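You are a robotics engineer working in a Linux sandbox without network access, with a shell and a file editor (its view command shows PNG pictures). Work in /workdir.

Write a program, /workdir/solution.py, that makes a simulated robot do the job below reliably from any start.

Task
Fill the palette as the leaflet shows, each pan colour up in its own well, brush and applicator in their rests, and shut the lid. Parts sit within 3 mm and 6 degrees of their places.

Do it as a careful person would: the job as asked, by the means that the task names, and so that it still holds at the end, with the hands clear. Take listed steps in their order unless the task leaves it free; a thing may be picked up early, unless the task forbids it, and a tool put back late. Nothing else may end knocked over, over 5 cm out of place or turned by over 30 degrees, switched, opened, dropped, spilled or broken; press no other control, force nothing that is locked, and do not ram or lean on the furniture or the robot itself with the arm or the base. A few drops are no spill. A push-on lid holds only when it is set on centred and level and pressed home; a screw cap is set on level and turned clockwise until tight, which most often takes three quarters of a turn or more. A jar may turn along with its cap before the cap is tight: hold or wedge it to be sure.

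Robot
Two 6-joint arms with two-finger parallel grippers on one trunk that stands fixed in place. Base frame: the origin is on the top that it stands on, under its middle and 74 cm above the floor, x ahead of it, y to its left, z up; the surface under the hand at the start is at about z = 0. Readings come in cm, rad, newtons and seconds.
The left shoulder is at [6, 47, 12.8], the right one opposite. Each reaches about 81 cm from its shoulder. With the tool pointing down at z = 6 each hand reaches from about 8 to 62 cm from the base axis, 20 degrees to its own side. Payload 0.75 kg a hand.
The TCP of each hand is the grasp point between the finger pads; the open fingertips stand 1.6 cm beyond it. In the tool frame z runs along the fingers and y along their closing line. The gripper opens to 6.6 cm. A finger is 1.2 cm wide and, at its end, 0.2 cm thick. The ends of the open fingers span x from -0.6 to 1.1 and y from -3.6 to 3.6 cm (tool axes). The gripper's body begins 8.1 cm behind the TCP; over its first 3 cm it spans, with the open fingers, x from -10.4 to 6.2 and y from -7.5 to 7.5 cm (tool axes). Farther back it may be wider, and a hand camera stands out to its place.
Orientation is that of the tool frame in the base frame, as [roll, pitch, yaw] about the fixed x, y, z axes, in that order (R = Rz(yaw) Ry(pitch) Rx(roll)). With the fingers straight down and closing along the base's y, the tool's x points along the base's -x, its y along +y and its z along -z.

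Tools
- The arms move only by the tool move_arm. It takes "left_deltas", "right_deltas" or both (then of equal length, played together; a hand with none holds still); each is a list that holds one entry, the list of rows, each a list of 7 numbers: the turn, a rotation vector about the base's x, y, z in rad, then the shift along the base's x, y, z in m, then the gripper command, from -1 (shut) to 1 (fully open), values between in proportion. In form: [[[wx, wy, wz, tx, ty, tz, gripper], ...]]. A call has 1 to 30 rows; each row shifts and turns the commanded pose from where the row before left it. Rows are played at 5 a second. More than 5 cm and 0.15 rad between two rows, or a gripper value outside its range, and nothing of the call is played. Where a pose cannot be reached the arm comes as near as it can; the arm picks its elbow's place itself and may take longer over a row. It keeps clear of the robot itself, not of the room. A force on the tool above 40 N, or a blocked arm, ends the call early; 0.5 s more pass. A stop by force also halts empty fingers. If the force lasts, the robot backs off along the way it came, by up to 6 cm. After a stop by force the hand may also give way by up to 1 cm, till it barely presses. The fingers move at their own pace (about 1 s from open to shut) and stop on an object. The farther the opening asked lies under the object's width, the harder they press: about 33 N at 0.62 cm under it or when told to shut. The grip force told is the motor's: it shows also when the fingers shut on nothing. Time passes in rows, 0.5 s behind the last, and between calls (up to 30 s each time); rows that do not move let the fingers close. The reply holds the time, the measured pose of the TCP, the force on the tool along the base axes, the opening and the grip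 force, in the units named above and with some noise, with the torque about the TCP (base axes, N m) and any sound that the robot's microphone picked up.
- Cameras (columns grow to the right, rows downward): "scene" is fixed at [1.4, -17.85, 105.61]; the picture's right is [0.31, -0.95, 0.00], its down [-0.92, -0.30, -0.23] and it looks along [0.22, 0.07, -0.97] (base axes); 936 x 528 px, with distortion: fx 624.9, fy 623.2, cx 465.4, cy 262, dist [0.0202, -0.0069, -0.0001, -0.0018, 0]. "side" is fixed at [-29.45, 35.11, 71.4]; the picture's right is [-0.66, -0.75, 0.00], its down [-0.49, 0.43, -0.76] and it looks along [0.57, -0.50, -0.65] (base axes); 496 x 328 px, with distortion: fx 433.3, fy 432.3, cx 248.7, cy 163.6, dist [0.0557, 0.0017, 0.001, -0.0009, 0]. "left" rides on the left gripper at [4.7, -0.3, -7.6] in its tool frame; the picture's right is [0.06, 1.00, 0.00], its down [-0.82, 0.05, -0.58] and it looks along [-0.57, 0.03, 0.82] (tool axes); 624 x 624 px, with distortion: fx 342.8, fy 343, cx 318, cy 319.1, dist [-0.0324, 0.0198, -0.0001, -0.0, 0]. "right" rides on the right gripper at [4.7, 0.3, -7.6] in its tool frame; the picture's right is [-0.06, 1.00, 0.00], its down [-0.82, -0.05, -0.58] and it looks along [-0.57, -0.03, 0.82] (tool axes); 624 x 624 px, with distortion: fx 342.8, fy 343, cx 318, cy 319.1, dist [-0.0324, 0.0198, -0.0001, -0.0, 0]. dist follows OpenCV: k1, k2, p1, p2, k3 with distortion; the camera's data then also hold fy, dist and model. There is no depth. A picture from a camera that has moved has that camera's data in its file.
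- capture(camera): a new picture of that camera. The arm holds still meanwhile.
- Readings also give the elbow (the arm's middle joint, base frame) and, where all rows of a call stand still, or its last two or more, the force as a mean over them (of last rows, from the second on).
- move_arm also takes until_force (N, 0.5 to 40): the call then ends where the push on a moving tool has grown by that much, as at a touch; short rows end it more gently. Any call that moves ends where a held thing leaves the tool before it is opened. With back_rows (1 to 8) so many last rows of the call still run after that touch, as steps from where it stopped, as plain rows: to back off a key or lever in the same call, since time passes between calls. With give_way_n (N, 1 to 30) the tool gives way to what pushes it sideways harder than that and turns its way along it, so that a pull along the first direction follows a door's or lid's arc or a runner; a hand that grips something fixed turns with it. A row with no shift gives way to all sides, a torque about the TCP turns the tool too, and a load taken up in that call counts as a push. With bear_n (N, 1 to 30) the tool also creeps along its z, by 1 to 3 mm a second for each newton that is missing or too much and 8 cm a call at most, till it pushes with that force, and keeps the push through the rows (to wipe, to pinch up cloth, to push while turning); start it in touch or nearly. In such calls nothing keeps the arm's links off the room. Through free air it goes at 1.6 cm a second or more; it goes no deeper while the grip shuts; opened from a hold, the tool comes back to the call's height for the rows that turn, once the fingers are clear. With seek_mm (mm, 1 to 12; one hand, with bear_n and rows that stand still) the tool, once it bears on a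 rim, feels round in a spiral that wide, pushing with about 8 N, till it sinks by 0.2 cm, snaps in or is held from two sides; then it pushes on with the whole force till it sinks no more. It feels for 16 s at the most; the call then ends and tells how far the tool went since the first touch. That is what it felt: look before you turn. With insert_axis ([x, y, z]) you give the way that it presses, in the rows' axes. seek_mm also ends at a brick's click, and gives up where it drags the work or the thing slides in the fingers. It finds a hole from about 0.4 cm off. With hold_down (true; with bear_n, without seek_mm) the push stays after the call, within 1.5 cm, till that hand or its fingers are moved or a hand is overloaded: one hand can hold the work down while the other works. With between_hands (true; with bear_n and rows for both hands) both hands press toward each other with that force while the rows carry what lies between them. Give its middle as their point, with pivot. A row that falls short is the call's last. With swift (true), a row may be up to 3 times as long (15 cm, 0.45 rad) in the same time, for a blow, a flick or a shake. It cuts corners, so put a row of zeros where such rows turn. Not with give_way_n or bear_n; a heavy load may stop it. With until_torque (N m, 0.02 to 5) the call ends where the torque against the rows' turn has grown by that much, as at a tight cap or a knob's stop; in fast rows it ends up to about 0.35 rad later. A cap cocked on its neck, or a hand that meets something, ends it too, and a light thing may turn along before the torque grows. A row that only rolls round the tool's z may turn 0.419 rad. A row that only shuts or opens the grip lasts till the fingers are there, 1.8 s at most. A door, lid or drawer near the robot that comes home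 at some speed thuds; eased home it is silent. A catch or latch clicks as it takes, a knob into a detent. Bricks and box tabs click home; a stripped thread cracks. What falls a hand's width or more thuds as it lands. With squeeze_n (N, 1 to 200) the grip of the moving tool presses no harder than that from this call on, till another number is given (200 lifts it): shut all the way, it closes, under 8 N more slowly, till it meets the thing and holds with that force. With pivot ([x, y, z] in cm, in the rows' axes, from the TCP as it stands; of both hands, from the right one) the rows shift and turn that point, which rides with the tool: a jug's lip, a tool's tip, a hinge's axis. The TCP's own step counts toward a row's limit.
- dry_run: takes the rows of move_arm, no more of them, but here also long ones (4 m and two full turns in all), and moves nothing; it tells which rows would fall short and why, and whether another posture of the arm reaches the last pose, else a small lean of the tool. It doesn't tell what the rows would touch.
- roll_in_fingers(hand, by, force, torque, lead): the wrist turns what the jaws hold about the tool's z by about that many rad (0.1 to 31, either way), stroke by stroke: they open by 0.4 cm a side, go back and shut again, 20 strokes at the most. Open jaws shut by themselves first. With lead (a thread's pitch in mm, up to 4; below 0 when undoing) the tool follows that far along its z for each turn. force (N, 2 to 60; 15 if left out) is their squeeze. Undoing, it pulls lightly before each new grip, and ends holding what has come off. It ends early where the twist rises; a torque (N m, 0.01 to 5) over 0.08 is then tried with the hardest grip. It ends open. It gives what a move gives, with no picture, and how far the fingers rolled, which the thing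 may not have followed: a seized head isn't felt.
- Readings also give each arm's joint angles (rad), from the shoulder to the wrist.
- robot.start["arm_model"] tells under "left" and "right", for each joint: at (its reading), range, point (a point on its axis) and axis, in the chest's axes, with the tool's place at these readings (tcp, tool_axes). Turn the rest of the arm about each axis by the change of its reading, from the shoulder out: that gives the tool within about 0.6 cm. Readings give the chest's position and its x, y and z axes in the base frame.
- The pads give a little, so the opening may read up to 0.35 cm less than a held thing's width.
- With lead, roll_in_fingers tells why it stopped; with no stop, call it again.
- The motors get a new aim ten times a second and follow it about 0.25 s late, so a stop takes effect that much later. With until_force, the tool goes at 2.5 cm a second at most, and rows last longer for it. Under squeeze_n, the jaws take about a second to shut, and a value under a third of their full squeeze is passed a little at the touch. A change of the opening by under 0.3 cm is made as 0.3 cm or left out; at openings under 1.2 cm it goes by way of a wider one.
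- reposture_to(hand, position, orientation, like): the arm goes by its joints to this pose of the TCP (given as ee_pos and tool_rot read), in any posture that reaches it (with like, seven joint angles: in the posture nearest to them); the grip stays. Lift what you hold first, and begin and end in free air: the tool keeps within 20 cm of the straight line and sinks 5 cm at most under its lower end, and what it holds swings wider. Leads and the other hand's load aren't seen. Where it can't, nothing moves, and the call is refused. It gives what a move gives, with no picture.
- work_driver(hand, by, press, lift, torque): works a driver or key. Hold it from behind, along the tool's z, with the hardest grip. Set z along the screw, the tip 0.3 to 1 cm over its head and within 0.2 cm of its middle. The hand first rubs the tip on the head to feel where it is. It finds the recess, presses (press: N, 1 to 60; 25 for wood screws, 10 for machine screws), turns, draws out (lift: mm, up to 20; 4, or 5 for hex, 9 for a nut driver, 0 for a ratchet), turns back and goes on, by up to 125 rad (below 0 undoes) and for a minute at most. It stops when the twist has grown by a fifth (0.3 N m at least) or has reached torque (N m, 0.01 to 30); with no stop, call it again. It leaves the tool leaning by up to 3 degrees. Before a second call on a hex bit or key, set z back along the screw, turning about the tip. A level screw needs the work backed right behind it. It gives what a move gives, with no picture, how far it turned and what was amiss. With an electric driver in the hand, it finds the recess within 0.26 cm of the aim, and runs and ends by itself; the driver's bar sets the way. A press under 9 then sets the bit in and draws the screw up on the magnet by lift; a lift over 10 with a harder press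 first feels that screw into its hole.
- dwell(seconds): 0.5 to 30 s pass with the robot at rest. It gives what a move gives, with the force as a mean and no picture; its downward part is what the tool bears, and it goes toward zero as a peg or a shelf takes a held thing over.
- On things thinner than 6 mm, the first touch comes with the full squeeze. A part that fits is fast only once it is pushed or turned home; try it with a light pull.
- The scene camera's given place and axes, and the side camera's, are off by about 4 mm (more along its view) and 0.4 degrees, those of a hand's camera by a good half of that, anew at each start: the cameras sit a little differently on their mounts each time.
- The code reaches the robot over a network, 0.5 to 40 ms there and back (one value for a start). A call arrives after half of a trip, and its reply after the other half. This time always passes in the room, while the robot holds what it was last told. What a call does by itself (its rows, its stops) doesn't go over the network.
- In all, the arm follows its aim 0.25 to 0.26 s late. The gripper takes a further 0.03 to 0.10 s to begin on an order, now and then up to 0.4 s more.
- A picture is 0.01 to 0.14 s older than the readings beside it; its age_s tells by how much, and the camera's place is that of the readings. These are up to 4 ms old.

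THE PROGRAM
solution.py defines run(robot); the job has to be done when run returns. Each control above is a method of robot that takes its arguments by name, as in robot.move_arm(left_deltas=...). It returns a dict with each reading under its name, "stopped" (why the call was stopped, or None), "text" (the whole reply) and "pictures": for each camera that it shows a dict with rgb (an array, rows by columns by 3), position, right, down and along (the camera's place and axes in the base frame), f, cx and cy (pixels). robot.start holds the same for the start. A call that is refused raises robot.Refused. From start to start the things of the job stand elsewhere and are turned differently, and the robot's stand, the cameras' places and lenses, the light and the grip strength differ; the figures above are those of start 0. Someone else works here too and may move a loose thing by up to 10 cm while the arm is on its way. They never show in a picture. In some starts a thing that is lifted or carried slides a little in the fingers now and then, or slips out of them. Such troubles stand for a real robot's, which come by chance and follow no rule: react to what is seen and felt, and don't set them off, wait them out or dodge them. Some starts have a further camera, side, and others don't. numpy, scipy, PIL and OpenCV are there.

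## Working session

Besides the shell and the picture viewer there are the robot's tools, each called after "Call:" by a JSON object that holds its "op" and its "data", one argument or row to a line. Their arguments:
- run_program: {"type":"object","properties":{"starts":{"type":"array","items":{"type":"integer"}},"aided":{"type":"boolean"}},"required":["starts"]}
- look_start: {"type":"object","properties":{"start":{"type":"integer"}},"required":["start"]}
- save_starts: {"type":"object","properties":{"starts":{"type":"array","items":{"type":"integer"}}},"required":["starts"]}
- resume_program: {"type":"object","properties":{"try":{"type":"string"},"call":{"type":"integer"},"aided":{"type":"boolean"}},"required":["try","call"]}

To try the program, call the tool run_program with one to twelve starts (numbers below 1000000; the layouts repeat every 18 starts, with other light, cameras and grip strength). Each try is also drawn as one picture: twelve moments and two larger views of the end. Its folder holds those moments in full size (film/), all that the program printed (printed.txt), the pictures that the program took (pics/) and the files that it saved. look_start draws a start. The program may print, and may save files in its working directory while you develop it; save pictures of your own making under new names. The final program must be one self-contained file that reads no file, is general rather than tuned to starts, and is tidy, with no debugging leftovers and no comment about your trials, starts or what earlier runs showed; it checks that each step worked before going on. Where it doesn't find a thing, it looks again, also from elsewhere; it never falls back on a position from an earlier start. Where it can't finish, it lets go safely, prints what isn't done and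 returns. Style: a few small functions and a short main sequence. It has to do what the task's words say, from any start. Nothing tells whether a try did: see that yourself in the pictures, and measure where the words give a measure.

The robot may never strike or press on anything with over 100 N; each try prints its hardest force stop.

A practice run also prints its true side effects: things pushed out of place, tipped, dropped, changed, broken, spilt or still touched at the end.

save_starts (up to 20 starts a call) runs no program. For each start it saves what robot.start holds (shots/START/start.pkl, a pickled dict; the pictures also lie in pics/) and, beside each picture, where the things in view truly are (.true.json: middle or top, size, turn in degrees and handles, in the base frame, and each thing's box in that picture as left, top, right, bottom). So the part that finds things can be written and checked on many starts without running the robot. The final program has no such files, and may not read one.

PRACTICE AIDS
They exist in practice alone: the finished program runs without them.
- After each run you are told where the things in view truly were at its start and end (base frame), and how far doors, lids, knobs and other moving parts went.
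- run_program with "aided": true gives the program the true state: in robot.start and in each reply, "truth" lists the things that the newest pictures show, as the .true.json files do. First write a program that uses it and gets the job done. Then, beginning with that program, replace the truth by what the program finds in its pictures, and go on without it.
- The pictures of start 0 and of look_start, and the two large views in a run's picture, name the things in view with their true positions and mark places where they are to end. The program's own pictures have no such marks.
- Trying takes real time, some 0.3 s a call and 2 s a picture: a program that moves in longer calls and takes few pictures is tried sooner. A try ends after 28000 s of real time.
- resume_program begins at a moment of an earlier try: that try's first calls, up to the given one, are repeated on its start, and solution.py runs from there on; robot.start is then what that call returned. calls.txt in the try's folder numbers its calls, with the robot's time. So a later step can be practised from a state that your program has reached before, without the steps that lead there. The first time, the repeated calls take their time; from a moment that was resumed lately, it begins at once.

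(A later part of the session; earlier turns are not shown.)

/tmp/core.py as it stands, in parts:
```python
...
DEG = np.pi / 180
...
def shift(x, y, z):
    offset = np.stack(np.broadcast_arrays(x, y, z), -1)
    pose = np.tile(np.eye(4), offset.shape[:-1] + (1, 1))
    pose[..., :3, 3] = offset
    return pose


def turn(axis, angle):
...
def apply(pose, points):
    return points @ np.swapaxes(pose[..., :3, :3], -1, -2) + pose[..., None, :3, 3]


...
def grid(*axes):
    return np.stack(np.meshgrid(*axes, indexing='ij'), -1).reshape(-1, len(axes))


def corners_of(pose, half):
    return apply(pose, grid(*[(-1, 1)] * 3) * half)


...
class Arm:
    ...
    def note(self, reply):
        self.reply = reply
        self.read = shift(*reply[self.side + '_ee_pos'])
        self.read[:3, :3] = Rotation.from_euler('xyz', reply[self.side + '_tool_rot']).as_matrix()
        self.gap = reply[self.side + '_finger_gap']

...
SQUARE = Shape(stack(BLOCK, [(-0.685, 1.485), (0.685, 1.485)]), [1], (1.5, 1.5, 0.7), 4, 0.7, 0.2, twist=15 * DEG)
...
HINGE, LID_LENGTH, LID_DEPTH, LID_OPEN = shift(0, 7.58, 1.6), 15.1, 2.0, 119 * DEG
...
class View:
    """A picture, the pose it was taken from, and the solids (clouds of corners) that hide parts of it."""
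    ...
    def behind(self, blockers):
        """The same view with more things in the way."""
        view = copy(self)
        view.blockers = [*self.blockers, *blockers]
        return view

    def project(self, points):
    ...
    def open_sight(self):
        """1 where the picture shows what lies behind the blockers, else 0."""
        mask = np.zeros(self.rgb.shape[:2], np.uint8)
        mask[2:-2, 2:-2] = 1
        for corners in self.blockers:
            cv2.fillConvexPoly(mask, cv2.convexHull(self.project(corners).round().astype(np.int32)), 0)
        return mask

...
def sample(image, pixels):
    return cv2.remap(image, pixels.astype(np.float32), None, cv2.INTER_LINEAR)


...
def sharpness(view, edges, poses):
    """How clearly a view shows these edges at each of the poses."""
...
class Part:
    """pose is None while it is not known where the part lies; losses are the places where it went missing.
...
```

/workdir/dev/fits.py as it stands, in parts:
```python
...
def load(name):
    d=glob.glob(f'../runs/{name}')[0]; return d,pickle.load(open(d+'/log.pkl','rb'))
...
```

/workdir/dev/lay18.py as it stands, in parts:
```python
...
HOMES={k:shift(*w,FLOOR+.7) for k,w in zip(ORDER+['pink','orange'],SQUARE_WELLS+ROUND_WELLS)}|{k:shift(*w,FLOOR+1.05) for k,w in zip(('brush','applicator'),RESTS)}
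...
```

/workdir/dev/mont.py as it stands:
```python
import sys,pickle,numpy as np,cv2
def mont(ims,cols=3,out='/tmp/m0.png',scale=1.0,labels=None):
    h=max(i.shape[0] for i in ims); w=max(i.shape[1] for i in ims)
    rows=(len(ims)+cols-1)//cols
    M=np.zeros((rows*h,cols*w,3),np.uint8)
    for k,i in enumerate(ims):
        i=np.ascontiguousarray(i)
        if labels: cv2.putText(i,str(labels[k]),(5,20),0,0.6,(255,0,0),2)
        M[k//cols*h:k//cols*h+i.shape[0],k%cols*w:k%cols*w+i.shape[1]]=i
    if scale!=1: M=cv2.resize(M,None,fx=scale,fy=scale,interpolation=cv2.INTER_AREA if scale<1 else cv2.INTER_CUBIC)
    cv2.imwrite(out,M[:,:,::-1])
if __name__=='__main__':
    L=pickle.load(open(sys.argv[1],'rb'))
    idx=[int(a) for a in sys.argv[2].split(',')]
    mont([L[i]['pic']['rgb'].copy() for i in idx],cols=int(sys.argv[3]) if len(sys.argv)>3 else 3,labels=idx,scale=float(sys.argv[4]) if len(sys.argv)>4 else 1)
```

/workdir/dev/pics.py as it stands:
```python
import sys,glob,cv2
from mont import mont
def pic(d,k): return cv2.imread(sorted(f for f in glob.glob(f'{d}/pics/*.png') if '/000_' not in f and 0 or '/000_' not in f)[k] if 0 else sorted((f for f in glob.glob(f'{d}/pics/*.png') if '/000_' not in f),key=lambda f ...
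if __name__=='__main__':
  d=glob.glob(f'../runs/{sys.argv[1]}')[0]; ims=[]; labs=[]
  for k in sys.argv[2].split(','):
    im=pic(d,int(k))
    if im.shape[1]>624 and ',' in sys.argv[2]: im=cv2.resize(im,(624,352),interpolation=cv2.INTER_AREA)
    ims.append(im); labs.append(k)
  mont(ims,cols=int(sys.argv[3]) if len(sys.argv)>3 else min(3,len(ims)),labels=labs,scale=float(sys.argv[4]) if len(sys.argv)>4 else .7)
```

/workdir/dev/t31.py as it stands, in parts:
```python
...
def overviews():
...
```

Call:
{"op": "run_program", "data": {
  "starts": [58,60,65,66,67,68,69,70],
  "aided": true
}}

```text
start 58: the program ran to its end; ended at 817 s after 418 calls; force stops 0; side effects: none; picture: runs/031_start58/film.png
truly, at the start (base frame, cm): cream colour palette middle [35.1, -15.4, 1.2], turned -97.0 degrees; square colour pan middle [44.2, -42.4, 1.1], turned 82.0 degrees; square colour pan middle [31.1, 9.8, 1.1], turned -90.0 degrees; square colour pan middle [42.4, -35.2, 1.1], turned 95.0 degrees; square colour pan middle [31.2, 22.2, 1.1], turned -90.0 degrees; square colour pan middle [40.1, 9.8, 1.1], turned -90.0 degrees; square colour pan middle [36.2, -38.8, 1.1], turned 38.0 degrees; square colour pan middle [30.7, -37.6, 1.1], turned -90.0 degrees; square colour pan middle [40.2, 22.2, 1.1], turned -90.0 degrees; square colour pan middle [31.2, 16.0, 1.1], turned -90.0 degrees; square colour pan middle [39.7, -49.9, 1.1], turned -90.0 degrees; round blusher pan middle [30.7, -50.0, 1.1], turned -90.0 degrees; round blusher pan middle [40.2, 16.0, 1.1], turned -90.0 degrees; lip brush middle [23.7, -43.8, 1.4], turned -90.0 degrees; sponge applicator middle [24.2, 16.0, 1.4], turned -90.0 degrees; left pan tray middle [33.7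, 16.0, 0.9], turned -90.0 degrees
truly, at the end (base frame, cm): cream colour palette middle [33.4, -15.0, 1.2], turned -99.0 degrees; square colour pan middle [39.7, -3.8, 1.7], turned 81.0 degrees; square colour pan middle [39.0, -8.3, 1.7], turned 171.0 degrees; square colour pan middle [38.3, -12.9, 1.7], turned -9.0 degrees; square colour pan middle [37.6, -17.5, 1.7], turned 81.0 degrees; square colour pan middle [36.9, -22.0, 1.7], turned 171.0 degrees; square colour pan middle [35.0, -3.0, 1.7], turned -9.0 degrees; square colour pan middle [34.3, -7.6, 1.7], turned 81.0 degrees; square colour pan middle [33.6, -12.2, 1.7], turned 81.0 degrees; square colour pan middle [32.9, -16.6, 1.7], turned 171.0 degrees; square colour pan middle [32.2, -21.2, 1.7], turned -9.0 degrees; round blusher pan middle [36.2, -27.2, 1.7], turned 37.0 degrees; round blusher pan middle [30.8, -26.4, 1.7], turned -109.0 degrees; lip brush middle [29.6, -7.2, 2.0], turned -99.0 degrees; sponge applicator middle [27.4, -21.0, 2.0], turned 81.0 degrees; folded pyjama top middle [32.5, 42.2, 3.1], turned -90.0 degrees
truly, parts that move: palette lid turns from 0 (shut) to 120 (open) degrees: 118.4 at the start, -0 to 120 on the way, -0 at the end

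start 60: the program ran to its end; ended at 1501 s after 559 calls; force stops 0; side effects: none; picture: runs/031_start60/film.png
truly, at the start (base frame, cm): cream colour palette middle [25.4, -10.9, 1.2], turned -2.0 degrees; square colour pan middle [28.7, -44.3, 1.1], turned 60.0 degrees; square colour pan middle [31.0, 8.3, 1.1], turned -90.0 degrees; square colour pan middle [40.2, -38.9, 1.1], turned -93.0 degrees; square colour pan middle [31.0, 20.7, 1.1], turned -90.0 degrees; square colour pan middle [40.0, 8.3, 1.1], turned -90.0 degrees; square colour pan middle [20.5, -28.7, 0.7], turned 71.0 degrees; square colour pan middle [39.0, -44.8, 1.1], turned 33.0 degrees; square colour pan middle [40.0, 20.7, 1.1], turned -90.0 degrees; square colour pan middle [31.0, 14.5, 1.1], turned -90.0 degrees; square colour pan middle [39.6, -51.3, 1.1], turned -93.0 degrees; round blusher pan middle [30.6, -50.9, 1.1], turned -93.0 degrees; round blusher pan middle [40.0, 14.5, 1.1], turned -90.0 degrees; lip brush middle [24.0, -44.3, 1.4], turned -93.0 degrees; sponge applicator middle [24.1, 14.5, 1.4], turned -90.0 degrees; palette lid middle [25.9, 1.4, 7.7], turned to 118.7 degrees (shut 0.0, open 120.0)
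truly, at the end (base frame, cm): cream colour palette middle [25.5, -10.1, 1.2], turned -2.0 degrees; square colour pan middle [13.6, -5.3, 1.7], turned -92.0 degrees; square colour pan middle [18.2, -5.4, 1.7], turned -92.0 degrees; square colour pan middle [22.8, -5.6, 1.7], turned 88.0 degrees; square colour pan middle [27.4, -5.8, 1.7], turned 88.0 degrees; square colour pan middle [32.1, -5.8, 1.7], turned 178.0 degrees; square colour pan middle [13.5, -10.1, 1.7], turned -2.0 degrees; square colour pan middle [18.0, -10.2, 1.7], turned 88.0 degrees; square colour pan middle [22.6, -10.4, 1.7], turned 88.0 degrees; square colour pan middle [27.2, -10.5, 1.7], turned -93.0 degrees; square colour pan middle [31.9, -10.7, 1.7], turned 88.0 degrees; round blusher pan middle [37.3, -6.0, 1.7], turned 119.0 degrees; round blusher pan middle [37.1, -11.3, 1.7], turned -107.0 degrees; lip brush middle [18.3, -14.8, 2.0], turned 178.0 degrees; sponge applicator middle [32.3, -15.3, 2.0], turned -2.0 degrees; folded pyjama top middle [32.5, 42.2, 3.1], turned -90.0 degrees
truly, parts that move: palette lid turns from 0 (shut) to 120 (open) degrees: 118.7 at the start, 101.1 to 120 on the way, 101.4 at the end
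the green was no longer where it had been
the left arm stopped: out of reach
not in place: ['black']
the fingers missed the black
the black was no longer where it had been
no way was found to take the black to its place
the black was no longer where it had been
no way was found to take the black to its place
no way was found to take the black to its place
no way was found to take the black to its place
no way was found to take the black to its place
no way was found to take the black to its place
no way was found to take the black to its place
the black was no longer where it had been
no way was found to take the black to its place
the fingers missed the black
no way was found to take the black to its place
no way was found to take the black to its place
no way was found to take the black to its place
no way was found to take the black to its place
no way was found to take the black to its place
no way was found to take the black to its place
no way was found to take the black to its place
no way was found to take the black to its place
^^^^^^^^^^^^^^^^^^^^^^^^^^^^^^^^^^^^^^^^^^^^^^^^^
  File "solution.py", line 154, in play
    self.note(self.robot.move_arm(**{self.side + '_deltas': [rows[first:first + 30]]}, **options))
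              ~~~~~~~~~~~~~~~~~~~^^^^^^^^^^^^^^^^^^^^^^^^^^^^^^^^^^^^^^^^^^^^^^^^^^^^^^^^^^^^^^^^
  File "solution.py", line 1592, in call
    raise KeyboardInterrupt('time guard')
KeyboardInterrupt: time guard

start 65: the program ran to its end; ended at 766 s after 391 calls; force stops 0; side effects: none; picture: runs/031_start65/film.png
truly, at the start (base frame, cm): cream colour palette middle [25.7, -7.0, 1.2], turned 168.0 degrees; square colour pan middle [34.0, -34.1, 1.1], turned -15.0 degrees; square colour pan middle [31.5, 14.3, 1.1], turned -88.0 degrees; square colour pan middle [41.9, -23.9, 0.7], turned 163.0 degrees; square colour pan middle [31.0, 26.7, 1.1], turned -88.0 degrees; square colour pan middle [40.4, 14.7, 1.1], turned -88.0 degrees; square colour pan middle [44.0, -33.0, 1.1], turned 133.0 degrees; square colour pan middle [28.4, -32.4, 1.1], turned 47.0 degrees; square colour pan middle [40.0, 27.1, 1.1], turned -88.0 degrees; square colour pan middle [31.2, 20.5, 1.1], turned -88.0 degrees; square colour pan middle [40.0, -45.7, 1.1], turned -90.0 degrees; round blusher pan middle [31.0, -45.7, 1.1], turned -90.0 degrees; round blusher pan middle [40.2, 20.9, 1.1], turned -88.0 degrees; lip brush middle [24.1, -39.5, 1.4], turned -90.0 degrees; sponge applicator middle [24.3, 20.2, 1.4], turned -88.0 degrees; palette lid middle [23.1, -19.0, 7.7], turned to 118.7 degrees (shut 0.0, open 120.0)
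truly, at the end (base frame, cm): cream colour palette middle [26.1, -7.0, 1.2], turned 169.0 degrees; square colour pan middle [37.0, -13.6, 1.7], turned 169.0 degrees; square colour pan middle [32.5, -12.7, 1.7], turned 170.0 degrees; square colour pan middle [28.0, -11.9, 1.7], turned -10.0 degrees; square colour pan middle [23.5, -11.0, 1.7], turned -11.0 degrees; square colour pan middle [19.0, -10.2, 1.7], turned 170.0 degrees; square colour pan middle [37.9, -8.9, 1.7], turned -101.0 degrees; square colour pan middle [33.4, -8.0, 1.7], turned -101.0 degrees; square colour pan middle [28.9, -7.2, 1.7], turned 79.0 degrees; square colour pan middle [24.4, -6.3, 1.7], turned -10.0 degrees; square colour pan middle [19.9, -5.5, 1.7], turned -100.0 degrees; round blusher pan middle [13.7, -9.4, 1.7], turned -161.0 degrees; round blusher pan middle [14.7, -4.2, 1.7], turned 82.0 degrees; lip brush middle [34.0, -3.3, 2.0], turned 169.0 degrees; sponge applicator middle [20.0, -0.8, 2.0], turned -10.0 degrees; folded pyjama top middle [32.5, 47.2, 3.1], turned -90.0 degrees
truly, parts that move: palette lid turns from 0 (shut) to 120 (open) degrees: 118.7 at the start, -0 to 120 on the way, -0 at the end
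the gold was no longer where it had been

start 66: the program ran to its end; ended at 832 s after 435 calls; force stops 0; side effects: none; picture: runs/031_start66/film.png
truly, at the start (base frame, cm): cream colour palette middle [35.1, -14.6, 1.2], turned -86.0 degrees; square colour pan middle [19.9, -28.3, 0.7], turned 0.0 degrees; square colour pan middle [29.9, 9.5, 1.1], turned -98.0 degrees; square colour pan middle [40.0, -38.3, 1.1], turned -90.0 degrees; square colour pan middle [31.7, 21.8, 1.1], turned -98.0 degrees; square colour pan middle [38.8, 8.2, 1.1], turned -98.0 degrees; square colour pan middle [36.4, -44.9, 1.1], turned -79.0 degrees; square colour pan middle [28.3, -37.4, 1.1], turned 98.0 degrees; square colour pan middle [40.6, 20.5, 1.1], turned -98.0 degrees; square colour pan middle [30.8, 15.7, 1.1], turned -98.0 degrees; square colour pan middle [40.0, -50.7, 1.1], turned -90.0 degrees; round blusher pan middle [31.0, -50.7, 1.1], turned -90.0 degrees; round blusher pan middle [39.7, 14.4, 1.1], turned -98.0 degrees; lip brush middle [24.1, -44.5, 1.4], turned -90.0 degrees; sponge applicator middle [24.0, 16.7, 1.4], turned -98.0 degrees; palette lid middle [47.3, -13.8, 7.7], turned to 118.4 degrees (shut 0.0, open 120.0)
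truly, at the end (base frame, cm): cream colour palette middle [35.1, -14.1, 1.2], turned -86.0 degrees; square colour pan middle [38.7, -1.8, 1.7], turned 94.0 degrees; square colour pan middle [39.1, -6.4, 1.7], turned -176.0 degrees; square colour pan middle [39.4, -11.0, 1.7], turned 4.0 degrees; square colour pan middle [39.7, -15.6, 1.7], turned -176.0 degrees; square colour pan middle [39.9, -20.2, 1.7], turned 94.0 degrees; square colour pan middle [34.0, -2.1, 1.7], turned 94.0 degrees; square colour pan middle [34.3, -6.8, 1.7], turned -176.0 degrees; square colour pan middle [34.6, -11.3, 1.7], turned 94.0 degrees; square colour pan middle [34.9, -15.9, 1.7], turned -177.0 degrees; square colour pan middle [35.2, -20.5, 1.7], turned 4.0 degrees; round blusher pan middle [40.4, -25.5, 1.7], turned 28.0 degrees; round blusher pan middle [35.2, -25.8, 1.7], turned -147.0 degrees; lip brush middle [29.7, -7.3, 2.0], turned -86.0 degrees; sponge applicator middle [30.5, -21.4, 2.0], turned -87.0 degrees; folded pyjama top middle [32.5, 42.2, 3.1], turned -90.0 degrees
truly, parts that move: palette lid turns from 0 (shut) to 120 (open) degrees: 118.4 at the start, -0 to 120 on the way, -0 at the end
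the right arm stopped: stopped in row 3 (right hand): the held thing left the tool; the commanded pose is now the measured one

start 67: the program ran to its end; ended at 754 s after 376 calls; force stops 0; side effects: none; picture: runs/031_start67/film.png
truly, at the start (base frame, cm): cream colour palette middle [28.8, -8.4, 1.2], turned 166.0 degrees; square colour pan middle [36.6, -29.8, 0.7], turned -11.0 degrees; square colour pan middle [31.0, 8.3, 1.1], turned -90.0 degrees; square colour pan middle [31.3, -30.8, 0.7], turned -68.0 degrees; square colour pan middle [31.0, 20.7, 1.1], turned -90.0 degrees; square colour pan middle [40.0, 8.3, 1.1], turned -90.0 degrees; square colour pan middle [36.4, -40.2, 1.1], turned 113.0 degrees; square colour pan middle [29.6, -44.4, 1.1], turned 92.0 degrees; square colour pan middle [40.0, 20.7, 1.1], turned -90.0 degrees; square colour pan middle [31.0, 14.5, 1.1], turned -90.0 degrees; square colour pan middle [40.0, -50.9, 1.1], turned -90.0 degrees; round blusher pan middle [31.0, -51.0, 1.1], turned -90.0 degrees; round blusher pan middle [40.0, 14.5, 1.1], turned -90.0 degrees; lip brush middle [24.0, -44.8, 1.4], turned -90.0 degrees; sponge applicator middle [24.0, 14.5, 1.4], turned -90.0 degrees; palette lid middle [25.9, -20.3, 7.7], turned to 118.7 degrees (shut 0.0, open 120.0)
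truly, at the end (base frame, cm): cream colour palette middle [29.3, -7.9, 1.2], turned 167.0 degrees; square colour pan middle [39.9, -15.1, 1.7], turned 167.0 degrees; square colour pan middle [35.4, -14.0, 1.7], turned 77.0 degrees; square colour pan middle [31.0, -12.9, 1.7], turned 77.0 degrees; square colour pan middle [26.5, -11.9, 1.7], turned 167.0 degrees; square colour pan middle [22.0, -10.8, 1.7], turned 167.0 degrees; square colour pan middle [41.0, -10.4, 1.7], turned -103.0 degrees; square colour pan middle [36.5, -9.3, 1.7], turned -103.0 degrees; square colour pan middle [32.1, -8.3, 1.7], turned 77.0 degrees; square colour pan middle [27.6, -7.2, 1.7], turned -13.0 degrees; square colour pan middle [23.2, -6.1, 1.7], turned -103.0 degrees; round blusher pan middle [16.9, -9.7, 1.7], turned -59.0 degrees; round blusher pan middle [18.0, -4.5, 1.7], turned 80.0 degrees; lip brush middle [37.4, -4.7, 2.0], turned -13.0 degrees; sponge applicator middle [23.5, -1.5, 2.0], turned -13.0 degrees; folded pyjama top middle [32.5, 42.2, 3.1], turned -90.0 degrees
truly, parts that move: palette lid turns from 0 (shut) to 120 (open) degrees: 118.7 at the start, -0 to 120 on the way, -0 at the end
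the green was no longer where it had been

start 68: the program ran to its end; ended at 786 s after 403 calls; force stops 0; side effects: none; picture: runs/031_start68/film.png
truly, at the start (base frame, cm): cream colour palette middle [26.9, -8.9, 1.2], turned -174.0 degrees; square colour pan middle [30.5, -44.6, 1.1], turned -89.0 degrees; square colour pan middle [30.7, 9.5, 1.1], turned -88.0 degrees; square colour pan middle [37.4, -37.6, 1.1], turned -6.0 degrees; square colour pan middle [30.2, 21.9, 1.1], turned -88.0 degrees; square colour pan middle [39.7, 9.9, 1.1], turned -88.0 degrees; square colour pan middle [36.0, -45.2, 1.1], turned 167.0 degrees; square colour pan middle [32.0, -39.5, 1.1], turned -113.0 degrees; square colour pan middle [39.1, 22.3, 1.1], turned -88.0 degrees; square colour pan middle [30.4, 15.7, 1.1], turned -88.0 degrees; square colour pan middle [39.6, -50.6, 1.1], turned -89.0 degrees; round blusher pan middle [30.6, -50.8, 1.1], turned -89.0 degrees; round blusher pan middle [39.4, 16.1, 1.1], turned -88.0 degrees; lip brush middle [23.5, -44.7, 1.4], turned -89.0 degrees; sponge applicator middle [23.5, 15.4, 1.4], turned -88.0 degrees; left pan tray middle [32.9, 15.8, 0.9], turned -88.0 degrees
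truly, at the end (base frame, cm): cream colour palette middle [26.5, -9.3, 1.2], turned -173.0 degrees; square colour pan middle [38.9, -12.3, 1.7], turned 7.0 degrees; square colour pan middle [34.4, -12.9, 1.7], turned 97.0 degrees; square colour pan middle [29.8, -13.4, 1.7], turned -173.0 degrees; square colour pan middle [25.2, -13.9, 1.7], turned 97.0 degrees; square colour pan middle [20.7, -14.4, 1.7], turned -173.0 degrees; square colour pan middle [38.4, -7.6, 1.7], turned -173.0 degrees; square colour pan middle [33.8, -8.1, 1.7], turned 97.0 degrees; square colour pan middle [29.3, -8.6, 1.7], turned 97.0 degrees; square colour pan middle [24.7, -9.2, 1.7], turned 7.0 degrees; square colour pan middle [20.1, -9.7, 1.7], turned -83.0 degrees; round blusher pan middle [15.4, -15.2, 1.7], turned -26.0 degrees; round blusher pan middle [14.8, -9.9, 1.7], turned 108.0 degrees; lip brush middle [32.9, -3.5, 2.0], turned -173.0 degrees; sponge applicator middle [18.8, -5.2, 2.0], turned 7.0 degrees; folded pyjama top middle [32.5, 42.2, 3.1], turned -90.0 degrees
truly, parts that move: palette lid turns from 0 (shut) to 120 (open) degrees: 118.7 at the start, -0 to 120 on the way, -0 at the end
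the gold was no longer where it had been
the blue does not sit in its place

start 69: the program ran to its end; ended at 749 s after 399 calls; force stops 0; side effects: none; picture: runs/031_start69/film.png
truly, at the start (base frame, cm): cream colour palette middle [34.3, -19.9, 1.2], turned -86.0 degrees; square colour pan middle [30.4, -45.8, 1.1], turned 30.0 degrees; square colour pan middle [31.1, 4.3, 1.1], turned -93.0 degrees; square colour pan middle [45.5, -46.9, 1.1], turned -95.0 degrees; square colour pan middle [31.7, 16.7, 1.1], turned -93.0 degrees; square colour pan middle [40.1, 3.8, 1.1], turned -93.0 degrees; square colour pan middle [41.1, -48.3, 1.1], turned -91.0 degrees; square colour pan middle [21.1, -32.9, 0.7], turned -134.0 degrees; square colour pan middle [40.7, 16.2, 1.1], turned -93.0 degrees; square colour pan middle [31.4, 10.5, 1.1], turned -93.0 degrees; square colour pan middle [41.0, -54.5, 1.1], turned -91.0 degrees; round blusher pan middle [32.0, -54.4, 1.1], turned -91.0 degrees; round blusher pan middle [40.4, 10.0, 1.1], turned -93.0 degrees; lip brush middle [25.2, -48.1, 1.4], turned -91.0 degrees; sponge applicator middle [24.5, 10.8, 1.4], turned -93.0 degrees; folded pyjama top middle [32.5, 37.2, 3.1], turned -90.0 degrees
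truly, at the end (base frame, cm): cream colour palette middle [32.8, -19.9, 1.2], turned -88.0 degrees; square colour pan middle [36.9, -7.7, 1.7], turned -178.0 degrees; square colour pan middle [37.0, -12.3, 1.7], turned -88.0 degrees; square colour pan middle [37.2, -16.9, 1.7], turned 92.0 degrees; square colour pan middle [37.4, -21.5, 1.7], turned -178.0 degrees; square colour pan middle [37.5, -26.1, 1.7], turned -88.0 degrees; square colour pan middle [32.1, -7.9, 1.7], turned 92.0 degrees; square colour pan middle [32.3, -12.5, 1.7], turned 2.0 degrees; square colour pan middle [32.4, -17.0, 1.7], turned 92.0 degrees; square colour pan middle [32.6, -21.6, 1.7], turned -178.0 degrees; square colour pan middle [32.7, -26.3, 1.7], turned 2.0 degrees; round blusher pan middle [37.8, -31.4, 1.7], turned 31.0 degrees; round blusher pan middle [32.6, -31.6, 1.7], turned -61.0 degrees; lip brush middle [27.6, -12.9, 2.0], turned 92.0 degrees; sponge applicator middle [28.1, -27.0, 2.0], turned -88.0 degrees; folded pyjama top middle [32.5, 37.2, 3.1], turned -90.0 degrees
truly, parts that move: palette lid turns from 0 (shut) to 120 (open) degrees: 118.4 at the start, -0 to 120 on the way, -0 at the end
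the fingers missed the blue
the red was no longer where it had been

start 70: the program ran to its end; ended at 745 s after 378 calls; force stops 0; side effects: none; picture: runs/031_start70/film.png
truly, at the start (base frame, cm): cream colour palette middle [27.3, -11.2, 1.2], turned -167.0 degrees; square colour pan middle [31.4, -45.2, 1.1], turned -90.0 degrees; square colour pan middle [31.8, 7.9, 1.1], turned -83.0 degrees; square colour pan middle [40.4, -39.1, 1.1], turned -90.0 degrees; square colour pan middle [30.2, 20.2, 1.1], turned -83.0 degrees; square colour pan middle [40.7, 9.0, 1.1], turned -83.0 degrees; square colour pan middle [40.4, -45.3, 1.1], turned -90.0 degrees; square colour pan middle [24.0, -28.9, 0.7], turned 73.0 degrees; square colour pan middle [39.2, 21.3, 1.1], turned -83.0 degrees; square colour pan middle [31.0, 14.0, 1.1], turned -83.0 degrees; square colour pan middle [40.4, -51.5, 1.1], turned -90.0 degrees; round blusher pan middle [31.4, -51.4, 1.1], turned -90.0 degrees; round blusher pan middle [39.9, 15.2, 1.1], turned -83.0 degrees; lip brush middle [24.5, -45.2, 1.4], turned -90.0 degrees; sponge applicator middle [24.1, 13.2, 1.4], turned -83.0 degrees; right pan tray middle [33.9, -45.3, 0.9], turned -90.0 degrees
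truly, at the end (base frame, cm): cream colour palette middle [26.6, -11.4, 1.2], turned -167.0 degrees; square colour pan middle [39.4, -13.1, 1.7], turned 13.0 degrees; square colour pan middle [34.9, -14.1, 1.7], turned 103.0 degrees; square colour pan middle [30.4, -15.1, 1.7], turned 103.0 degrees; square colour pan middle [25.9, -16.1, 1.7], turned -167.0 degrees; square colour pan middle [21.4, -17.1, 1.7], turned 103.0 degrees; square colour pan middle [38.3, -8.4, 1.7], turned 13.0 degrees; square colour pan middle [33.8, -9.4, 1.7], turned -77.0 degrees; square colour pan middle [29.3, -10.4, 1.7], turned 103.0 degrees; square colour pan middle [24.8, -11.5, 1.7], turned 13.0 degrees; square colour pan middle [20.4, -12.4, 1.7], turned 13.0 degrees; round blusher pan middle [16.2, -18.4, 1.7], turned -74.0 degrees; round blusher pan middle [15.1, -13.2, 1.7], turned 122.0 degrees; lip brush middle [32.5, -4.9, 2.0], turned -167.0 degrees; sponge applicator middle [18.8, -7.9, 2.0], turned 13.0 degrees; folded pyjama top middle [32.5, 42.2, 3.1], turned -90.0 degrees
truly, parts that move: palette lid turns from 0 (shut) to 120 (open) degrees: 118.7 at the start, -0 to 120 on the way, -0 at the end
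```

```bash
cd /workdir; grep -n -B12 -A40 "not in place" runs/031_start60/note.txt | cut -c1-170 | head -110; grep -n "SEAT black" runs/031_start60/note.txt | cut -c1-200
```

```text
261-p94   795s       circled [0.01 0.   0.27] F [-4.1, -4.4, -0.7]
262-p94   796s       stirred [-0.01  0.06 -0.02] F [-3.2, -2.5, 0.6]
263-p95   799s    palette sup 0.84/93 [ 0.   -0.02 -0.01 -0.03  0.07 -0.01]
264-p95   799s    SEAT blue sup 1.00/36 True mine [ 0.03  0.08 -0.02] true [ 0.05 -0.   -0.  ] tilt 0 yaw 0 h -0.01
265-p96   803s    palette sup 0.94/295 [0.04 0.24 0.1  0.19 0.01 0.09]
266-p97   809s    palette sup 0.94/416 [-0.06 -0.26  0.    0.53  0.29 -0.04]
267-p98   813s    palette sup 0.99/365 [ 0.   -0.16 -0.08 -0.14  0.    0.02]
268-p99   819s    palette sup 0.92/271 [-0.02  0.12  0.03 -0.09 -0.06 -0.09]
269-p100   827s    palette sup 0.91/327 [ 0.12  0.29  0.09 -0.58  0.03  0.04]
270-p101   831s    palette sup 0.93/217 [-0.12 -0.41 -0.09  0.97  0.02 -0.03]
271-p102   837s    palette sup 0.97/189 [-0.06  0.06  0.04 -0.78  0.06 -0.  ]
272-p103   841s    palette sup 0.89/243 [ 0.04  0.38  0.11  0.76 -0.36  0.23]
273:p103   841s    check_places SETBACK not in place: ['black']
274-p104   847s survey palette [25.23 -9.53] 0 lid 97
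275-p104   847s MOVE black right up tilt -20 cost 3.8 home 0.1s
276-p105   856s    sight sup 1.00/36 [-0.2   0.08  0.82] tilt 0
277-p106   858s    sight sup 1.00/36 [-0.29  0.24  1.02] tilt 0
278-p106   861s       reach err [ 0.08 -0.14 -0.01] F [0.4, 1.0, 3.0]
279-p106   862s       crept [-0.05] F [0.9, 1.6, 2.3] shortfall [ 0.75 -5.68  9.96 -0.68 -2.01  5.01]
280-p106   868s    pick SETBACK the fingers missed the black
281-p107   872s survey palette [25.23 -9.53] 0 lid 97
282-p108   882s found ['black:sideways']
283-p108   882s MOVE black right sideways tilt -40 cost 37.5 [ 34.  -26.    0.7] 1.7s
284-p109   894s    sight_part SETBACK the black was no longer where it had been
285-p109   894s    pick SETBACK the black was no longer where it had been
286-p110   899s survey palette [25.23 -9.53] 0 lid 97
287-p111   908s found []
288-p112   919s found ['black:sideways']
289-p112   919s MOVE black left sideways tilt -40 cost inf [16.  18.   0.7] 2.0s
290-p112   919s MOVE black left sideways tilt -40 cost inf [16.  18.   0.7] 2.0s
291-p112   919s MOVE black left sideways tilt -40 cost inf [16.  18.   0.7] 2.1s
292-p112   919s MOVE black left sideways tilt -40 cost inf [16.  18.   0.7] 2.1s
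293-p113   939s survey palette [25.23 -9.53] 0 lid 97
294-p114   947s found ['black']
295-p114   947s MOVE black right up tilt -20 cost 4.9 home 0.0s
296-p114   947s MOVE black right up tilt -20 cost 4.9 home 0.0s
297-p115   960s    sight_part SETBACK the black was no longer where it had been
298-p115   960s    pick SETBACK the black was no longer where it had been
299-p116   966s survey palette [25.23 -9.53] 0 lid 97
300-p117   976s found []
301-p118   983s found []
302-p119   993s found []
303-p120  1005s found ['black:sideways']
304-p120  1005s MOVE black left sideways tilt -40 cost inf [16.  18.   0.7] 1.7s
305-p120  1005s MOVE black left sideways tilt -40 cost inf [16.  18.   0.7] 1.7s
306-p120  1005s MOVE black left sideways tilt -40 cost inf [16.  18.   0.7] 1.7s
307-p120  1005s MOVE black left sideways tilt -40 cost inf [16.  18.   0.7] 1.7s
308-p121  1018s survey palette [25.23 -9.53] 0 lid 97
309-p122  1027s found ['black']
310-p122  1027s MOVE black left up tilt -40 cost inf home 0.1s
311-p122  1027s MOVE black left up tilt -40 cost inf home 0.1s
312-p122  1027s MOVE black left up tilt -40 cost inf home 0.1s
313-p122  1027s MOVE black left up tilt -40 cost inf home 0.1s
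107:p47   391s    SEAT black sup 0.66/19 True mine [-0.04 -0.05  0.03] true [ 0.   -0.11 -0.  ] tilt 0 yaw 0 h 0.04
```

```bash
cd /workdir; grep -l "lies_level\|cocked" dev/*.py; cat dev/fits.py | head -60; grep -c "" runs/*/printed.txt | tail -0; grep -H "not in place" runs/0[23]*/printed.txt | sort | uniq -c
```

```text
dev/t30.py
dev/t36.py
from data import *
from pics import pic
from mont import mont
EDGES=dict(square_up=SQUARE.upper_edges,round_up=ROUND.upper_edges,stick_up=STICK.upper_edges,palette=PALETTE,tray=TRAY,square=SQUARE.edges,round=ROUND.edges,stick=STICK.edges)
def load(name):
    d=glob.glob(f'../runs/{name}')[0]; return d,pickle.load(open(d+'/log.pkl','rb'))
def view_of(d,r): return View(dict(r['lens'],rgb=pic(d,r['pic'])),r['cam'],r['blockers'],r['white'])
def refit(d,r,**k):
    a=dict(guesses=r['guesses'],slack=r['slack'],reach=r['reach'],dark=r['dark'])|k
    return Fit(view_of(d,r),EDGES[r['kind']],**a)
if __name__=='__main__':
    d,L=load(sys.argv[1]); ims=[]; labs=[]
    for k in map(int,sys.argv[2].split(',')):
        im=pic(d,k); lab=str(k)
        for r in L:
            if r.get('pic')==k and r['kind'] in EDGES:
                f=refit(d,r); draw(f,im); lab+=f' {f.support:.2f}'
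        ims.append(im[:420,60:564] if len(sys.argv)<5 else im); labs.append(lab)
    mont(ims,cols=int(sys.argv[3]),labels=labs,scale=.9 if len(sys.argv)<5 else float(sys.argv[4]))
      1 runs/031_start60/printed.txt:not in place: ['black']
```

```bash
cd /workdir; cat dev/t36.py; cat dev/pics.py dev/mont.py
```

```text
from t31 import *
import t20,time
for d,O,truth in overviews():
    L=pickle.load(open(d+'/log.pkl','rb')); out=[]
    for r in O: r['view'].white=t20.rewhite(d,L,r['white'])
    for n,(o,tilt) in truth.items():
        part=Part(n); S=[]
        for r in O[4:]+O[:4]:
            P=r['palette']@r['homes'][n]; v=r['view']
            if (sample(r['m'],v.project(corners_of(P,part.shape.half))[None])>0).all(): S.append((v,P))
        S=S[:3]; t=time.time()
        col=[int(shows_colour(v,P,part,1)) for v,P in S]; sup=[round(float(fit_near(v,part.shape.upper_edges,P,[0.1, 0.1, 0.02, 0.01, 0.01, 0.03], 0.15).support),2) for v,P in S]
        print(d[8:],n,'COCKED' if tilt>5 or o[2]>.1 else '',lies_level(part,S),col,sup,f'{time.time()-t:.1f}s')
import sys,glob,cv2
from mont import mont
def pic(d,k): return cv2.imread(sorted(f for f in glob.glob(f'{d}/pics/*.png') if '/000_' not in f and 0 or '/000_' not in f)[k] if 0 else sorted((f for f in glob.glob(f'{d}/pics/*.png') if '/000_' not in f),key=lambda f:int(f.split('/')[-1].split('_')[0]))[k])[:,:,::-1].copy()
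if __name__=='__main__':
  d=glob.glob(f'../runs/{sys.argv[1]}')[0]; ims=[]; labs=[]
  for k in sys.argv[2].split(','):
    im=pic(d,int(k))
    if im.shape[1]>624 and ',' in sys.argv[2]: im=cv2.resize(im,(624,352),interpolation=cv2.INTER_AREA)
    ims.append(im); labs.append(k)
  mont(ims,cols=int(sys.argv[3]) if len(sys.argv)>3 else min(3,len(ims)),labels=labs,scale=float(sys.argv[4]) if len(sys.argv)>4 else .7)
import sys,pickle,numpy as np,cv2
def mont(ims,cols=3,out='/tmp/m0.png',scale=1.0,labels=None):
    h=max(i.shape[0] for i in ims); w=max(i.shape[1] for i in ims)
    rows=(len(ims)+cols-1)//cols
    M=np.zeros((rows*h,cols*w,3),np.uint8)
    for k,i in enumerate(ims):
        i=np.ascontiguousarray(i)
        if labels: cv2.putText(i,str(labels[k]),(5,20),0,0.6,(255,0,0),2)
        M[k//cols*h:k//cols*h+i.shape[0],k%cols*w:k%cols*w+i.shape[1]]=i
    if scale!=1: M=cv2.resize(M,None,fx=scale,fy=scale,interpolation=cv2.INTER_AREA if scale<1 else cv2.INTER_CUBIC)
    cv2.imwrite(out,M[:,:,::-1])
if __name__=='__main__':
    L=pickle.load(open(sys.argv[1],'rb'))
    idx=[int(a) for a in sys.argv[2].split(',')]
    mont([L[i]['pic']['rgb'].copy() for i in idx],cols=int(sys.argv[3]) if len(sys.argv)>3 else 3,labels=idx,scale=float(sys.argv[4]) if len(sys.argv)>4 else 1)
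```

```bash
cd /workdir; cat > dev/t51.py <<'E'
from fits import *
from lay18 import HOMES
import re
def inspection(run):
    d,L=load(run); N=open(d+'/note.txt').read().split('\n')
    e=next((i for i,l in enumerate(N) if 'filling ok' in l or 'not in place' in l),None)
    if e is None: return d,None
    s=e-1
    while ' palette sup' in N[s]: s-=1
    out=[]
    for l in N[s+1:e]:
        k=int(l.split()[0][1:]); rs=[r for r in L if r.get('pic')==k and r['kind']=='palette' and r['pose'] is not None]
        sup=float(l.split('sup ')[1].split('/')[0]); r=min(rs,key=lambda r:abs(r['support']-sup))
        v=View(dict(r['lens'],rgb=pic(d,k)),r['cam'],r['blockers'][:2],r['white']); out.append((k,v,r['pose']))
    lid=[int(l.split('lid pushed ')[1].split()[0]) for l in N[:e] if 'lid pushed' in l]
    return d,(out,(lid or [119])[-1]*DEG)
def sightings(O,lid,part):
    S=[]
    for k,v,P in O:
        pose=P@HINGE@turn(X,-lid)@shift(0,-7.7,1)
        m=v.behind([corners_of(pose,np.array([15.7,8.2,1.4]))]).open_sight(); Q=P@HOMES[part.name]
        if sample(m,v.project(corners_of(Q,part.shape.half))[None]).all(): S.append((v,Q))
    return S
def ratio(part,S,full=False):
    near = np.linspace(-0.12, 0.12, 9)
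    sides = turn(Z, np.arange(0, 360, 90 if part.shape is SQUARE else 30) * DEG)[:, None]
    cocked = (sides @ shift(*grid(np.arange(0.05, 0.7, 0.03), near[1:-1], [0.3]).T) @ turn(Y, -12.3 * DEG)).reshape(-1,4,4)
    level=shift(*grid(near, near, [0]).T)
    a,b = (sum(sharpness(view, part.shape.top_edges, place @ poses) for view, place in S) for poses in (level, cocked))
    return (b.max()/a.max(),level[a.argmax()],cocked[b.argmax()],a.max()/len(S)) if full else b.max()/a.max()
if __name__=='__main__':
  for run in sys.argv[1:]:
    d,I=inspection(run)
    if not I: continue
    o=[]
    for n in ('cream','brown','black','grey','purple'):
        p=Part(n); S=sightings(*I,p); o.append(f'{n} {ratio(p,S):.2f}({len(S)})' if S else n+' -')
    print(run,*o,flush=True)
E
(dev/pd t51.py $(ls runs | grep -E '^(031|030)') > /tmp/a1 2>&1 &); dev/pd t51.py $(ls runs | grep -E '^(027|025)') ; sleep 5; cat /tmp/a1
```

```text
025_start36 cream 0.96(1) brown 1.01(2) black 0.98(1) grey 0.91(1) purple 0.99(2)
025_start37 cream 0.90(1) brown 1.00(1) black 0.91(1) grey 1.03(2) purple 1.00(1)
025_start39 cream 0.97(1) brown 0.92(2) black 0.98(1) grey 0.94(2) purple 0.95(2)
025_start40 cream 1.03(1) brown 0.88(2) black 0.93(1) grey 0.99(2) purple 0.82(2)
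025_start41 cream 0.97(1) brown 1.02(1) black 0.88(1) grey 1.02(1) purple 1.00(1)
025_start42 cream 0.97(1) brown 0.88(2) black 0.92(1) grey 0.91(2) purple 0.94(2)
030_start58 cream 0.80(4) brown 0.90(4) black 0.79(4) grey 0.86(6) purple 0.82(5)
030_start59 cream 0.92(3) brown 0.91(6) black 0.94(4) grey 0.87(5) purple 0.87(4)
030_start61 cream 0.80(4) brown 0.88(4) black 0.72(4) grey 0.85(6) purple 0.82(5)
030_start62 cream 0.84(3) brown 0.85(6) black 0.84(4) grey 0.90(5) purple 0.87(5)
030_start63 cream 0.82(4) brown 0.83(4) black 0.94(3) grey 0.83(5) purple 0.87(3)
030_start64 cream 0.91(4) brown 0.87(6) black 0.82(6) grey 0.89(4) purple 0.78(6)
031_start58 cream 0.79(4) brown 0.90(4) black 0.77(4) grey 0.88(6) purple 0.83(5)
031_start60 cream 0.87(4) brown 0.90(6) black 1.01(6) grey 0.91(6) purple 0.85(6)
031_start65 cream 0.92(3) brown 0.88(5) black 0.97(3) grey 0.93(6) purple 0.88(3)
031_start66 cream 0.91(3) brown 0.89(3) black 0.93(4) grey 0.93(4) purple 0.88(4)Traceback (most recent call last):
  File "/workdir/dev/t51.py", line 33, in <module>
    d,I=inspection(run)
        ~~~~~~~~~~^^^^^
  File "/workdir/dev/t51.py", line 5, in inspection
    d,L=load(run); N=open(d+'/note.txt').read().split('\n')
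        ~~~~^^^^^
  File "/workdir/dev/fits.py", line 6, in load
    d=glob.glob(f'../runs/{name}')[0]; return d,pickle.load(open(d+'/log.pkl','rb'))
                                                            ~~~~^^^^^^^^^^^^^^^^^^^
FileNotFoundError: [Errno 2] No such file or directory: '../runs/025_start43/log.pkl'
```

```bash
cd /workdir; cat > dev/t52.py <<'E'
from t51 import *
ims=[];labs=[]
for a in sys.argv[1:]:
    run,n=a.split(':'); d,I=inspection(run); p=Part(n); S=sightings(*I,p)
    r,lv,ck,s=ratio(p,S,True); print(run,n,r,lv[:3,3],ck[:3,3],ck[:3,2],s)
    for v,Q in (S+[S[0]]*6)[:6]:
        c=v.project(Q[None,:3,3])[0].round().astype(int); K=2; R=64
        im=np.pad(v.picture['rgb'],[(R,R),(R,R),(0,0)])[c[1]:c[1]+2*R,c[0]:c[0]+2*R]
        im=cv2.resize(im,None,fx=K,fy=K,interpolation=cv2.INTER_CUBIC)
        ims.append(im.copy()); labs.append('')
    for v,Q in (S+[S[0]]*6)[:6]:
        c=v.project(Q[None,:3,3])[0].round().astype(int); im=ims[-6].copy()
        for P,col in ((lv,(0,255,0)),(ck,(255,0,0))):
            for q in v.project(apply(Q@P,p.shape.top_edges[:,0])): cv2.circle(im,tuple(((q-c+R)*K+.5).round().astype(int)),1,col,-1)
        ims.append(im); labs.append('')
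mont(ims,cols=6)
E
dev/pd t52.py 031_start60:black 031_start65:black; cat /tmp/a1 | tail -4
```

```text
031_start60 black 1.0069757013370157 [ 0.03 -0.03  0.  ] [-0.08 -0.06  0.3 ] [ 0.21 -0.    0.98] 0.6509771795319773
031_start65 black 0.9691070540926249 [0.03 0.   0.  ] [-0.11  0.06  0.3 ] [ 0.21 -0.    0.98] 0.7294788685364405
031_start67 cream 0.82(3) brown 0.93(7) black 0.81(6) grey 0.80(7) purple 0.85(6)
031_start68 cream 0.87(4) brown 0.94(4) black 0.79(3) grey 0.79(7) purple 0.87(5)
031_start69 cream 0.88(3) brown 0.96(4) black 0.86(4) grey 0.90(5) purple 0.87(4)
031_start70 cream 0.86(4) brown 0.84(7) black 0.90(6) grey 0.92(6) purple 0.84(6)
```

View /tmp/m0.png

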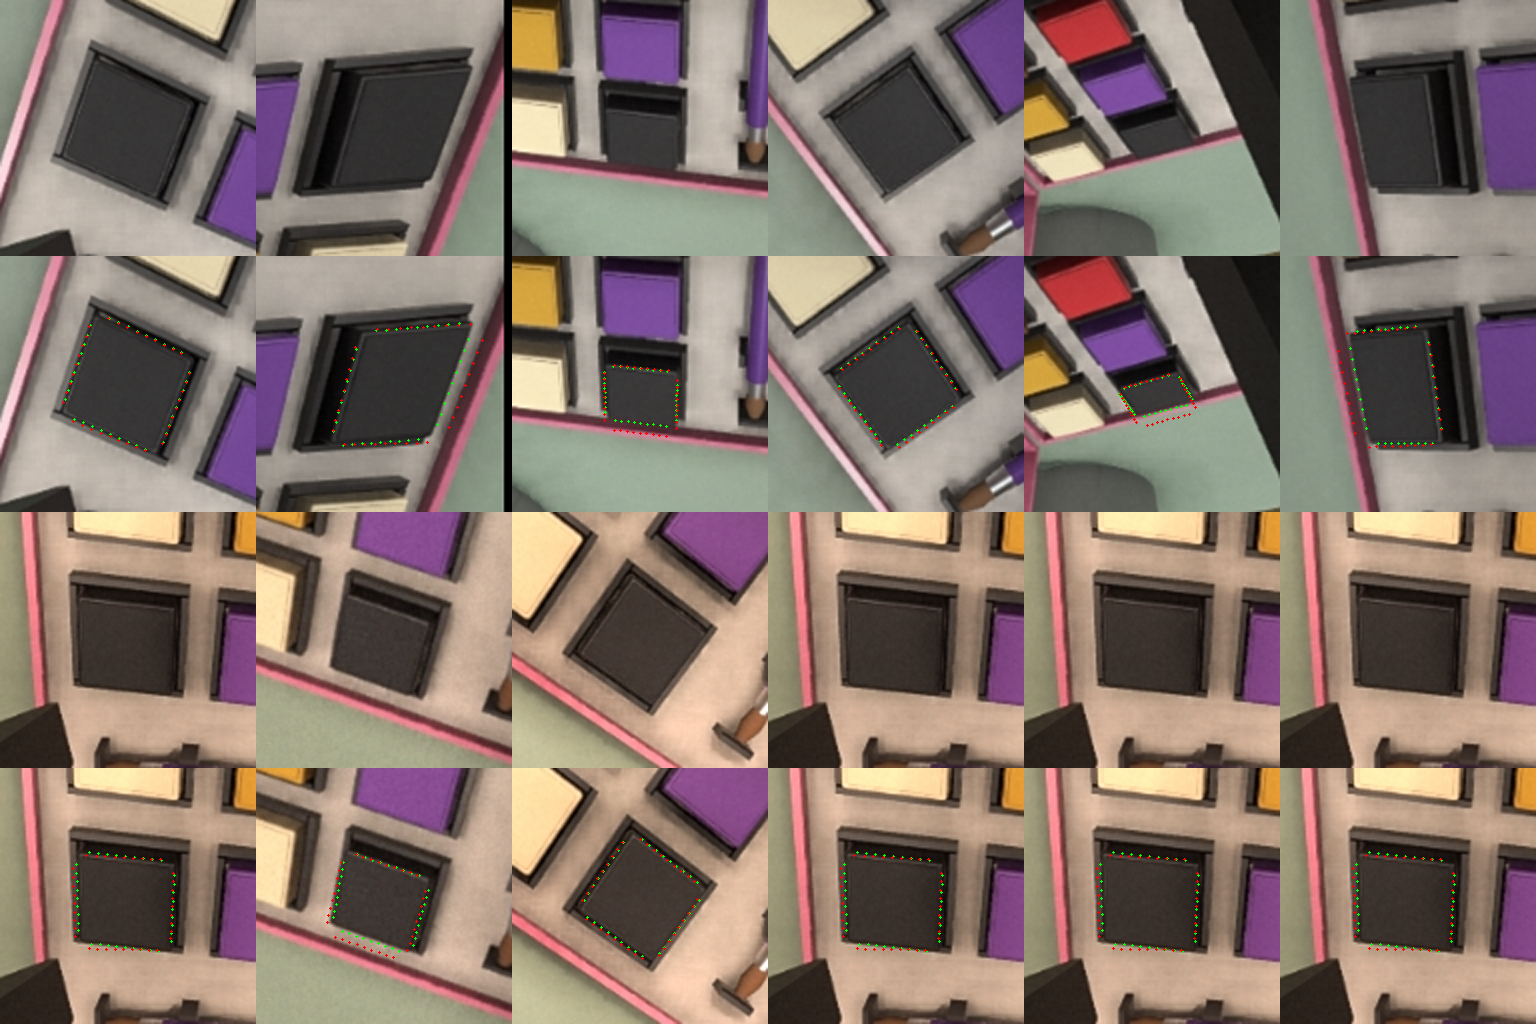

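```bash
cd /workdir; cat dev/t31.py | head -40; cat > dev/t53.py <<'E'
from t31 import *
from t51 import ratio
R={0:[],1:[]}
for d,O,truth in overviews():
    for n,(o,tilt) in truth.items():
        if 'bru' in n or 'app' in n: continue
        part=Part(n); S=[]
        for r in O[4:]+O[:4]:
            P=r['palette']@r['homes'][n]; v=r['view']
            if (sample(r['m'],v.project(corners_of(P,part.shape.half))[None])>0).all(): S.append((v,P))
        c=int(tilt>5 or o[2]>.1)
        if S: R[c].append((round(float(ratio(part,S[:4])),2),n,len(S)))
for c in R: print(c,sorted(R[c]))
E
dev/pd t53.py
```

```text
from t30 import *
def overviews():
    for d in sorted(glob.glob('../runs/026_*')):
        L=pickle.load(open(d+'/log.pkl','rb')); O=[r for r in L if r['kind']=='overview']
        T=layout([r for r in L if r.get('truth')]);
        for r in O: r['view']=view_of(d,r); r['sl']=r['view'].slopes(0); r['m']=r['view'].open_sight()
        P=tpose(T['palette']); truth={}
        for r in O:
            for t in r['truth']:
                if 'pan' in t['name'] and 'tray' not in t['name']:
                    for n,h in r['homes'].items():
                        o=(inv(flattened(P)@h)@shift(*t['centre']))[:3,3]-(0,.13,.1)
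                        if norm(o)<1.5: truth[n]=(o,t['tilt'])
        yield d,O,truth
if __name__=='__main__':
  A={}
  for d,O,truth in overviews():
    for n,(o,tilt) in truth.items():
        shape=SHAPES[n]; a,b=hyps(shape); sa=[];sb=[];ok=[]
        for r in O:
            P=r['palette']@r['homes'][n]; v=r['view']
            vis=(sample(r['m'],v.project(corners_of(P,shape.half))[None])>0).all()
            ok.append(vis); sa.append(score(v,r['sl'],r['m'],shape,P@a,8)); sb.append(score(v,r['sl'],r['m'],shape,P@b,8))
        sa,sb,ok=map(np.array,(sa,sb,ok)); row=[]
        for sel in (range(2),range(4),range(4,10),range(10)):
            i=[k for k in sel if k<len(ok) and ok[k]]
            row.append(sb[i].sum(0).max()/sa[i].sum(0).max() if i else np.nan)
        A[d[8:],n]=(tilt>5 or o[2]>.1,row)
        print(d[8:],n,o,tilt,ok.astype(int),np.array(row))
  d,O,_=next(overviews()); mont([r['view'].picture['rgb'] for r in O],cols=5,labels=[str(r['pic']) for r in O],scale=.55)
0 [(0.69, 'orange', 5), (0.69, 'orange', 6), (0.75, 'pink', 4), (0.76, 'black', 6), (0.77, 'purple', 7), (0.78, 'pink', 6), (0.79, 'gold', 8), (0.8, 'gold', 7), (0.8, 'pink', 6), (0.81, 'orange', 6), (0.83, 'green', 9), (0.83, 'orange', 4), (0.85, 'gold', 8), (0.85, 'green', 8), (0.86, 'orange', 4), (0.86, 'red', 8), (0.87, 'pink', 5), (0.88, 'red', 7), (0.89, 'black', 6), (0.89, 'brown', 8), (0.89, 'red', 9), (0.9, 'cream', 6), (0.9, 'pink', 5), (0.94, 'brown', 9), (0.95, 'grey', 8), (0.96, 'green', 8)]
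1 [(1.03, 'teal', 8), (1.05, 'brown', 8), (1.06, 'blue', 7), (1.09, 'purple', 7), (1.12, 'teal', 9), (1.16, 'gold', 8), (1.16, 'grey', 8), (1.17, 'cream', 6), (1.17, 'green', 9), (1.17, 'teal', 9), (1.18, 'brown', 8), (1.21, 'green', 9), (1.22, 'blue', 8), (1.22, 'purple', 8), (1.22, 'purple', 8), (1.22, 'teal', 7), (1.22, 'teal', 9), (1.23, 'blue', 8), (1.24, 'gold', 8), (1.26, 'brown', 10), (1.27, 'black', 6), (1.27, 'grey', 7), (1.28, 'cream', 5), (1.29, 'red', 8), (1.3, 'blue', 9), (1.32, 'blue', 8), (1.38, 'black', 5), (1.38, 'cream', 7), (1.38, 'purple', 8), (1.43, 'grey', 8), (1.43, 'grey', 9), (1.49, 'red', 8), (1.51, 'black', 5), (1.59, 'cream', 4)]
```

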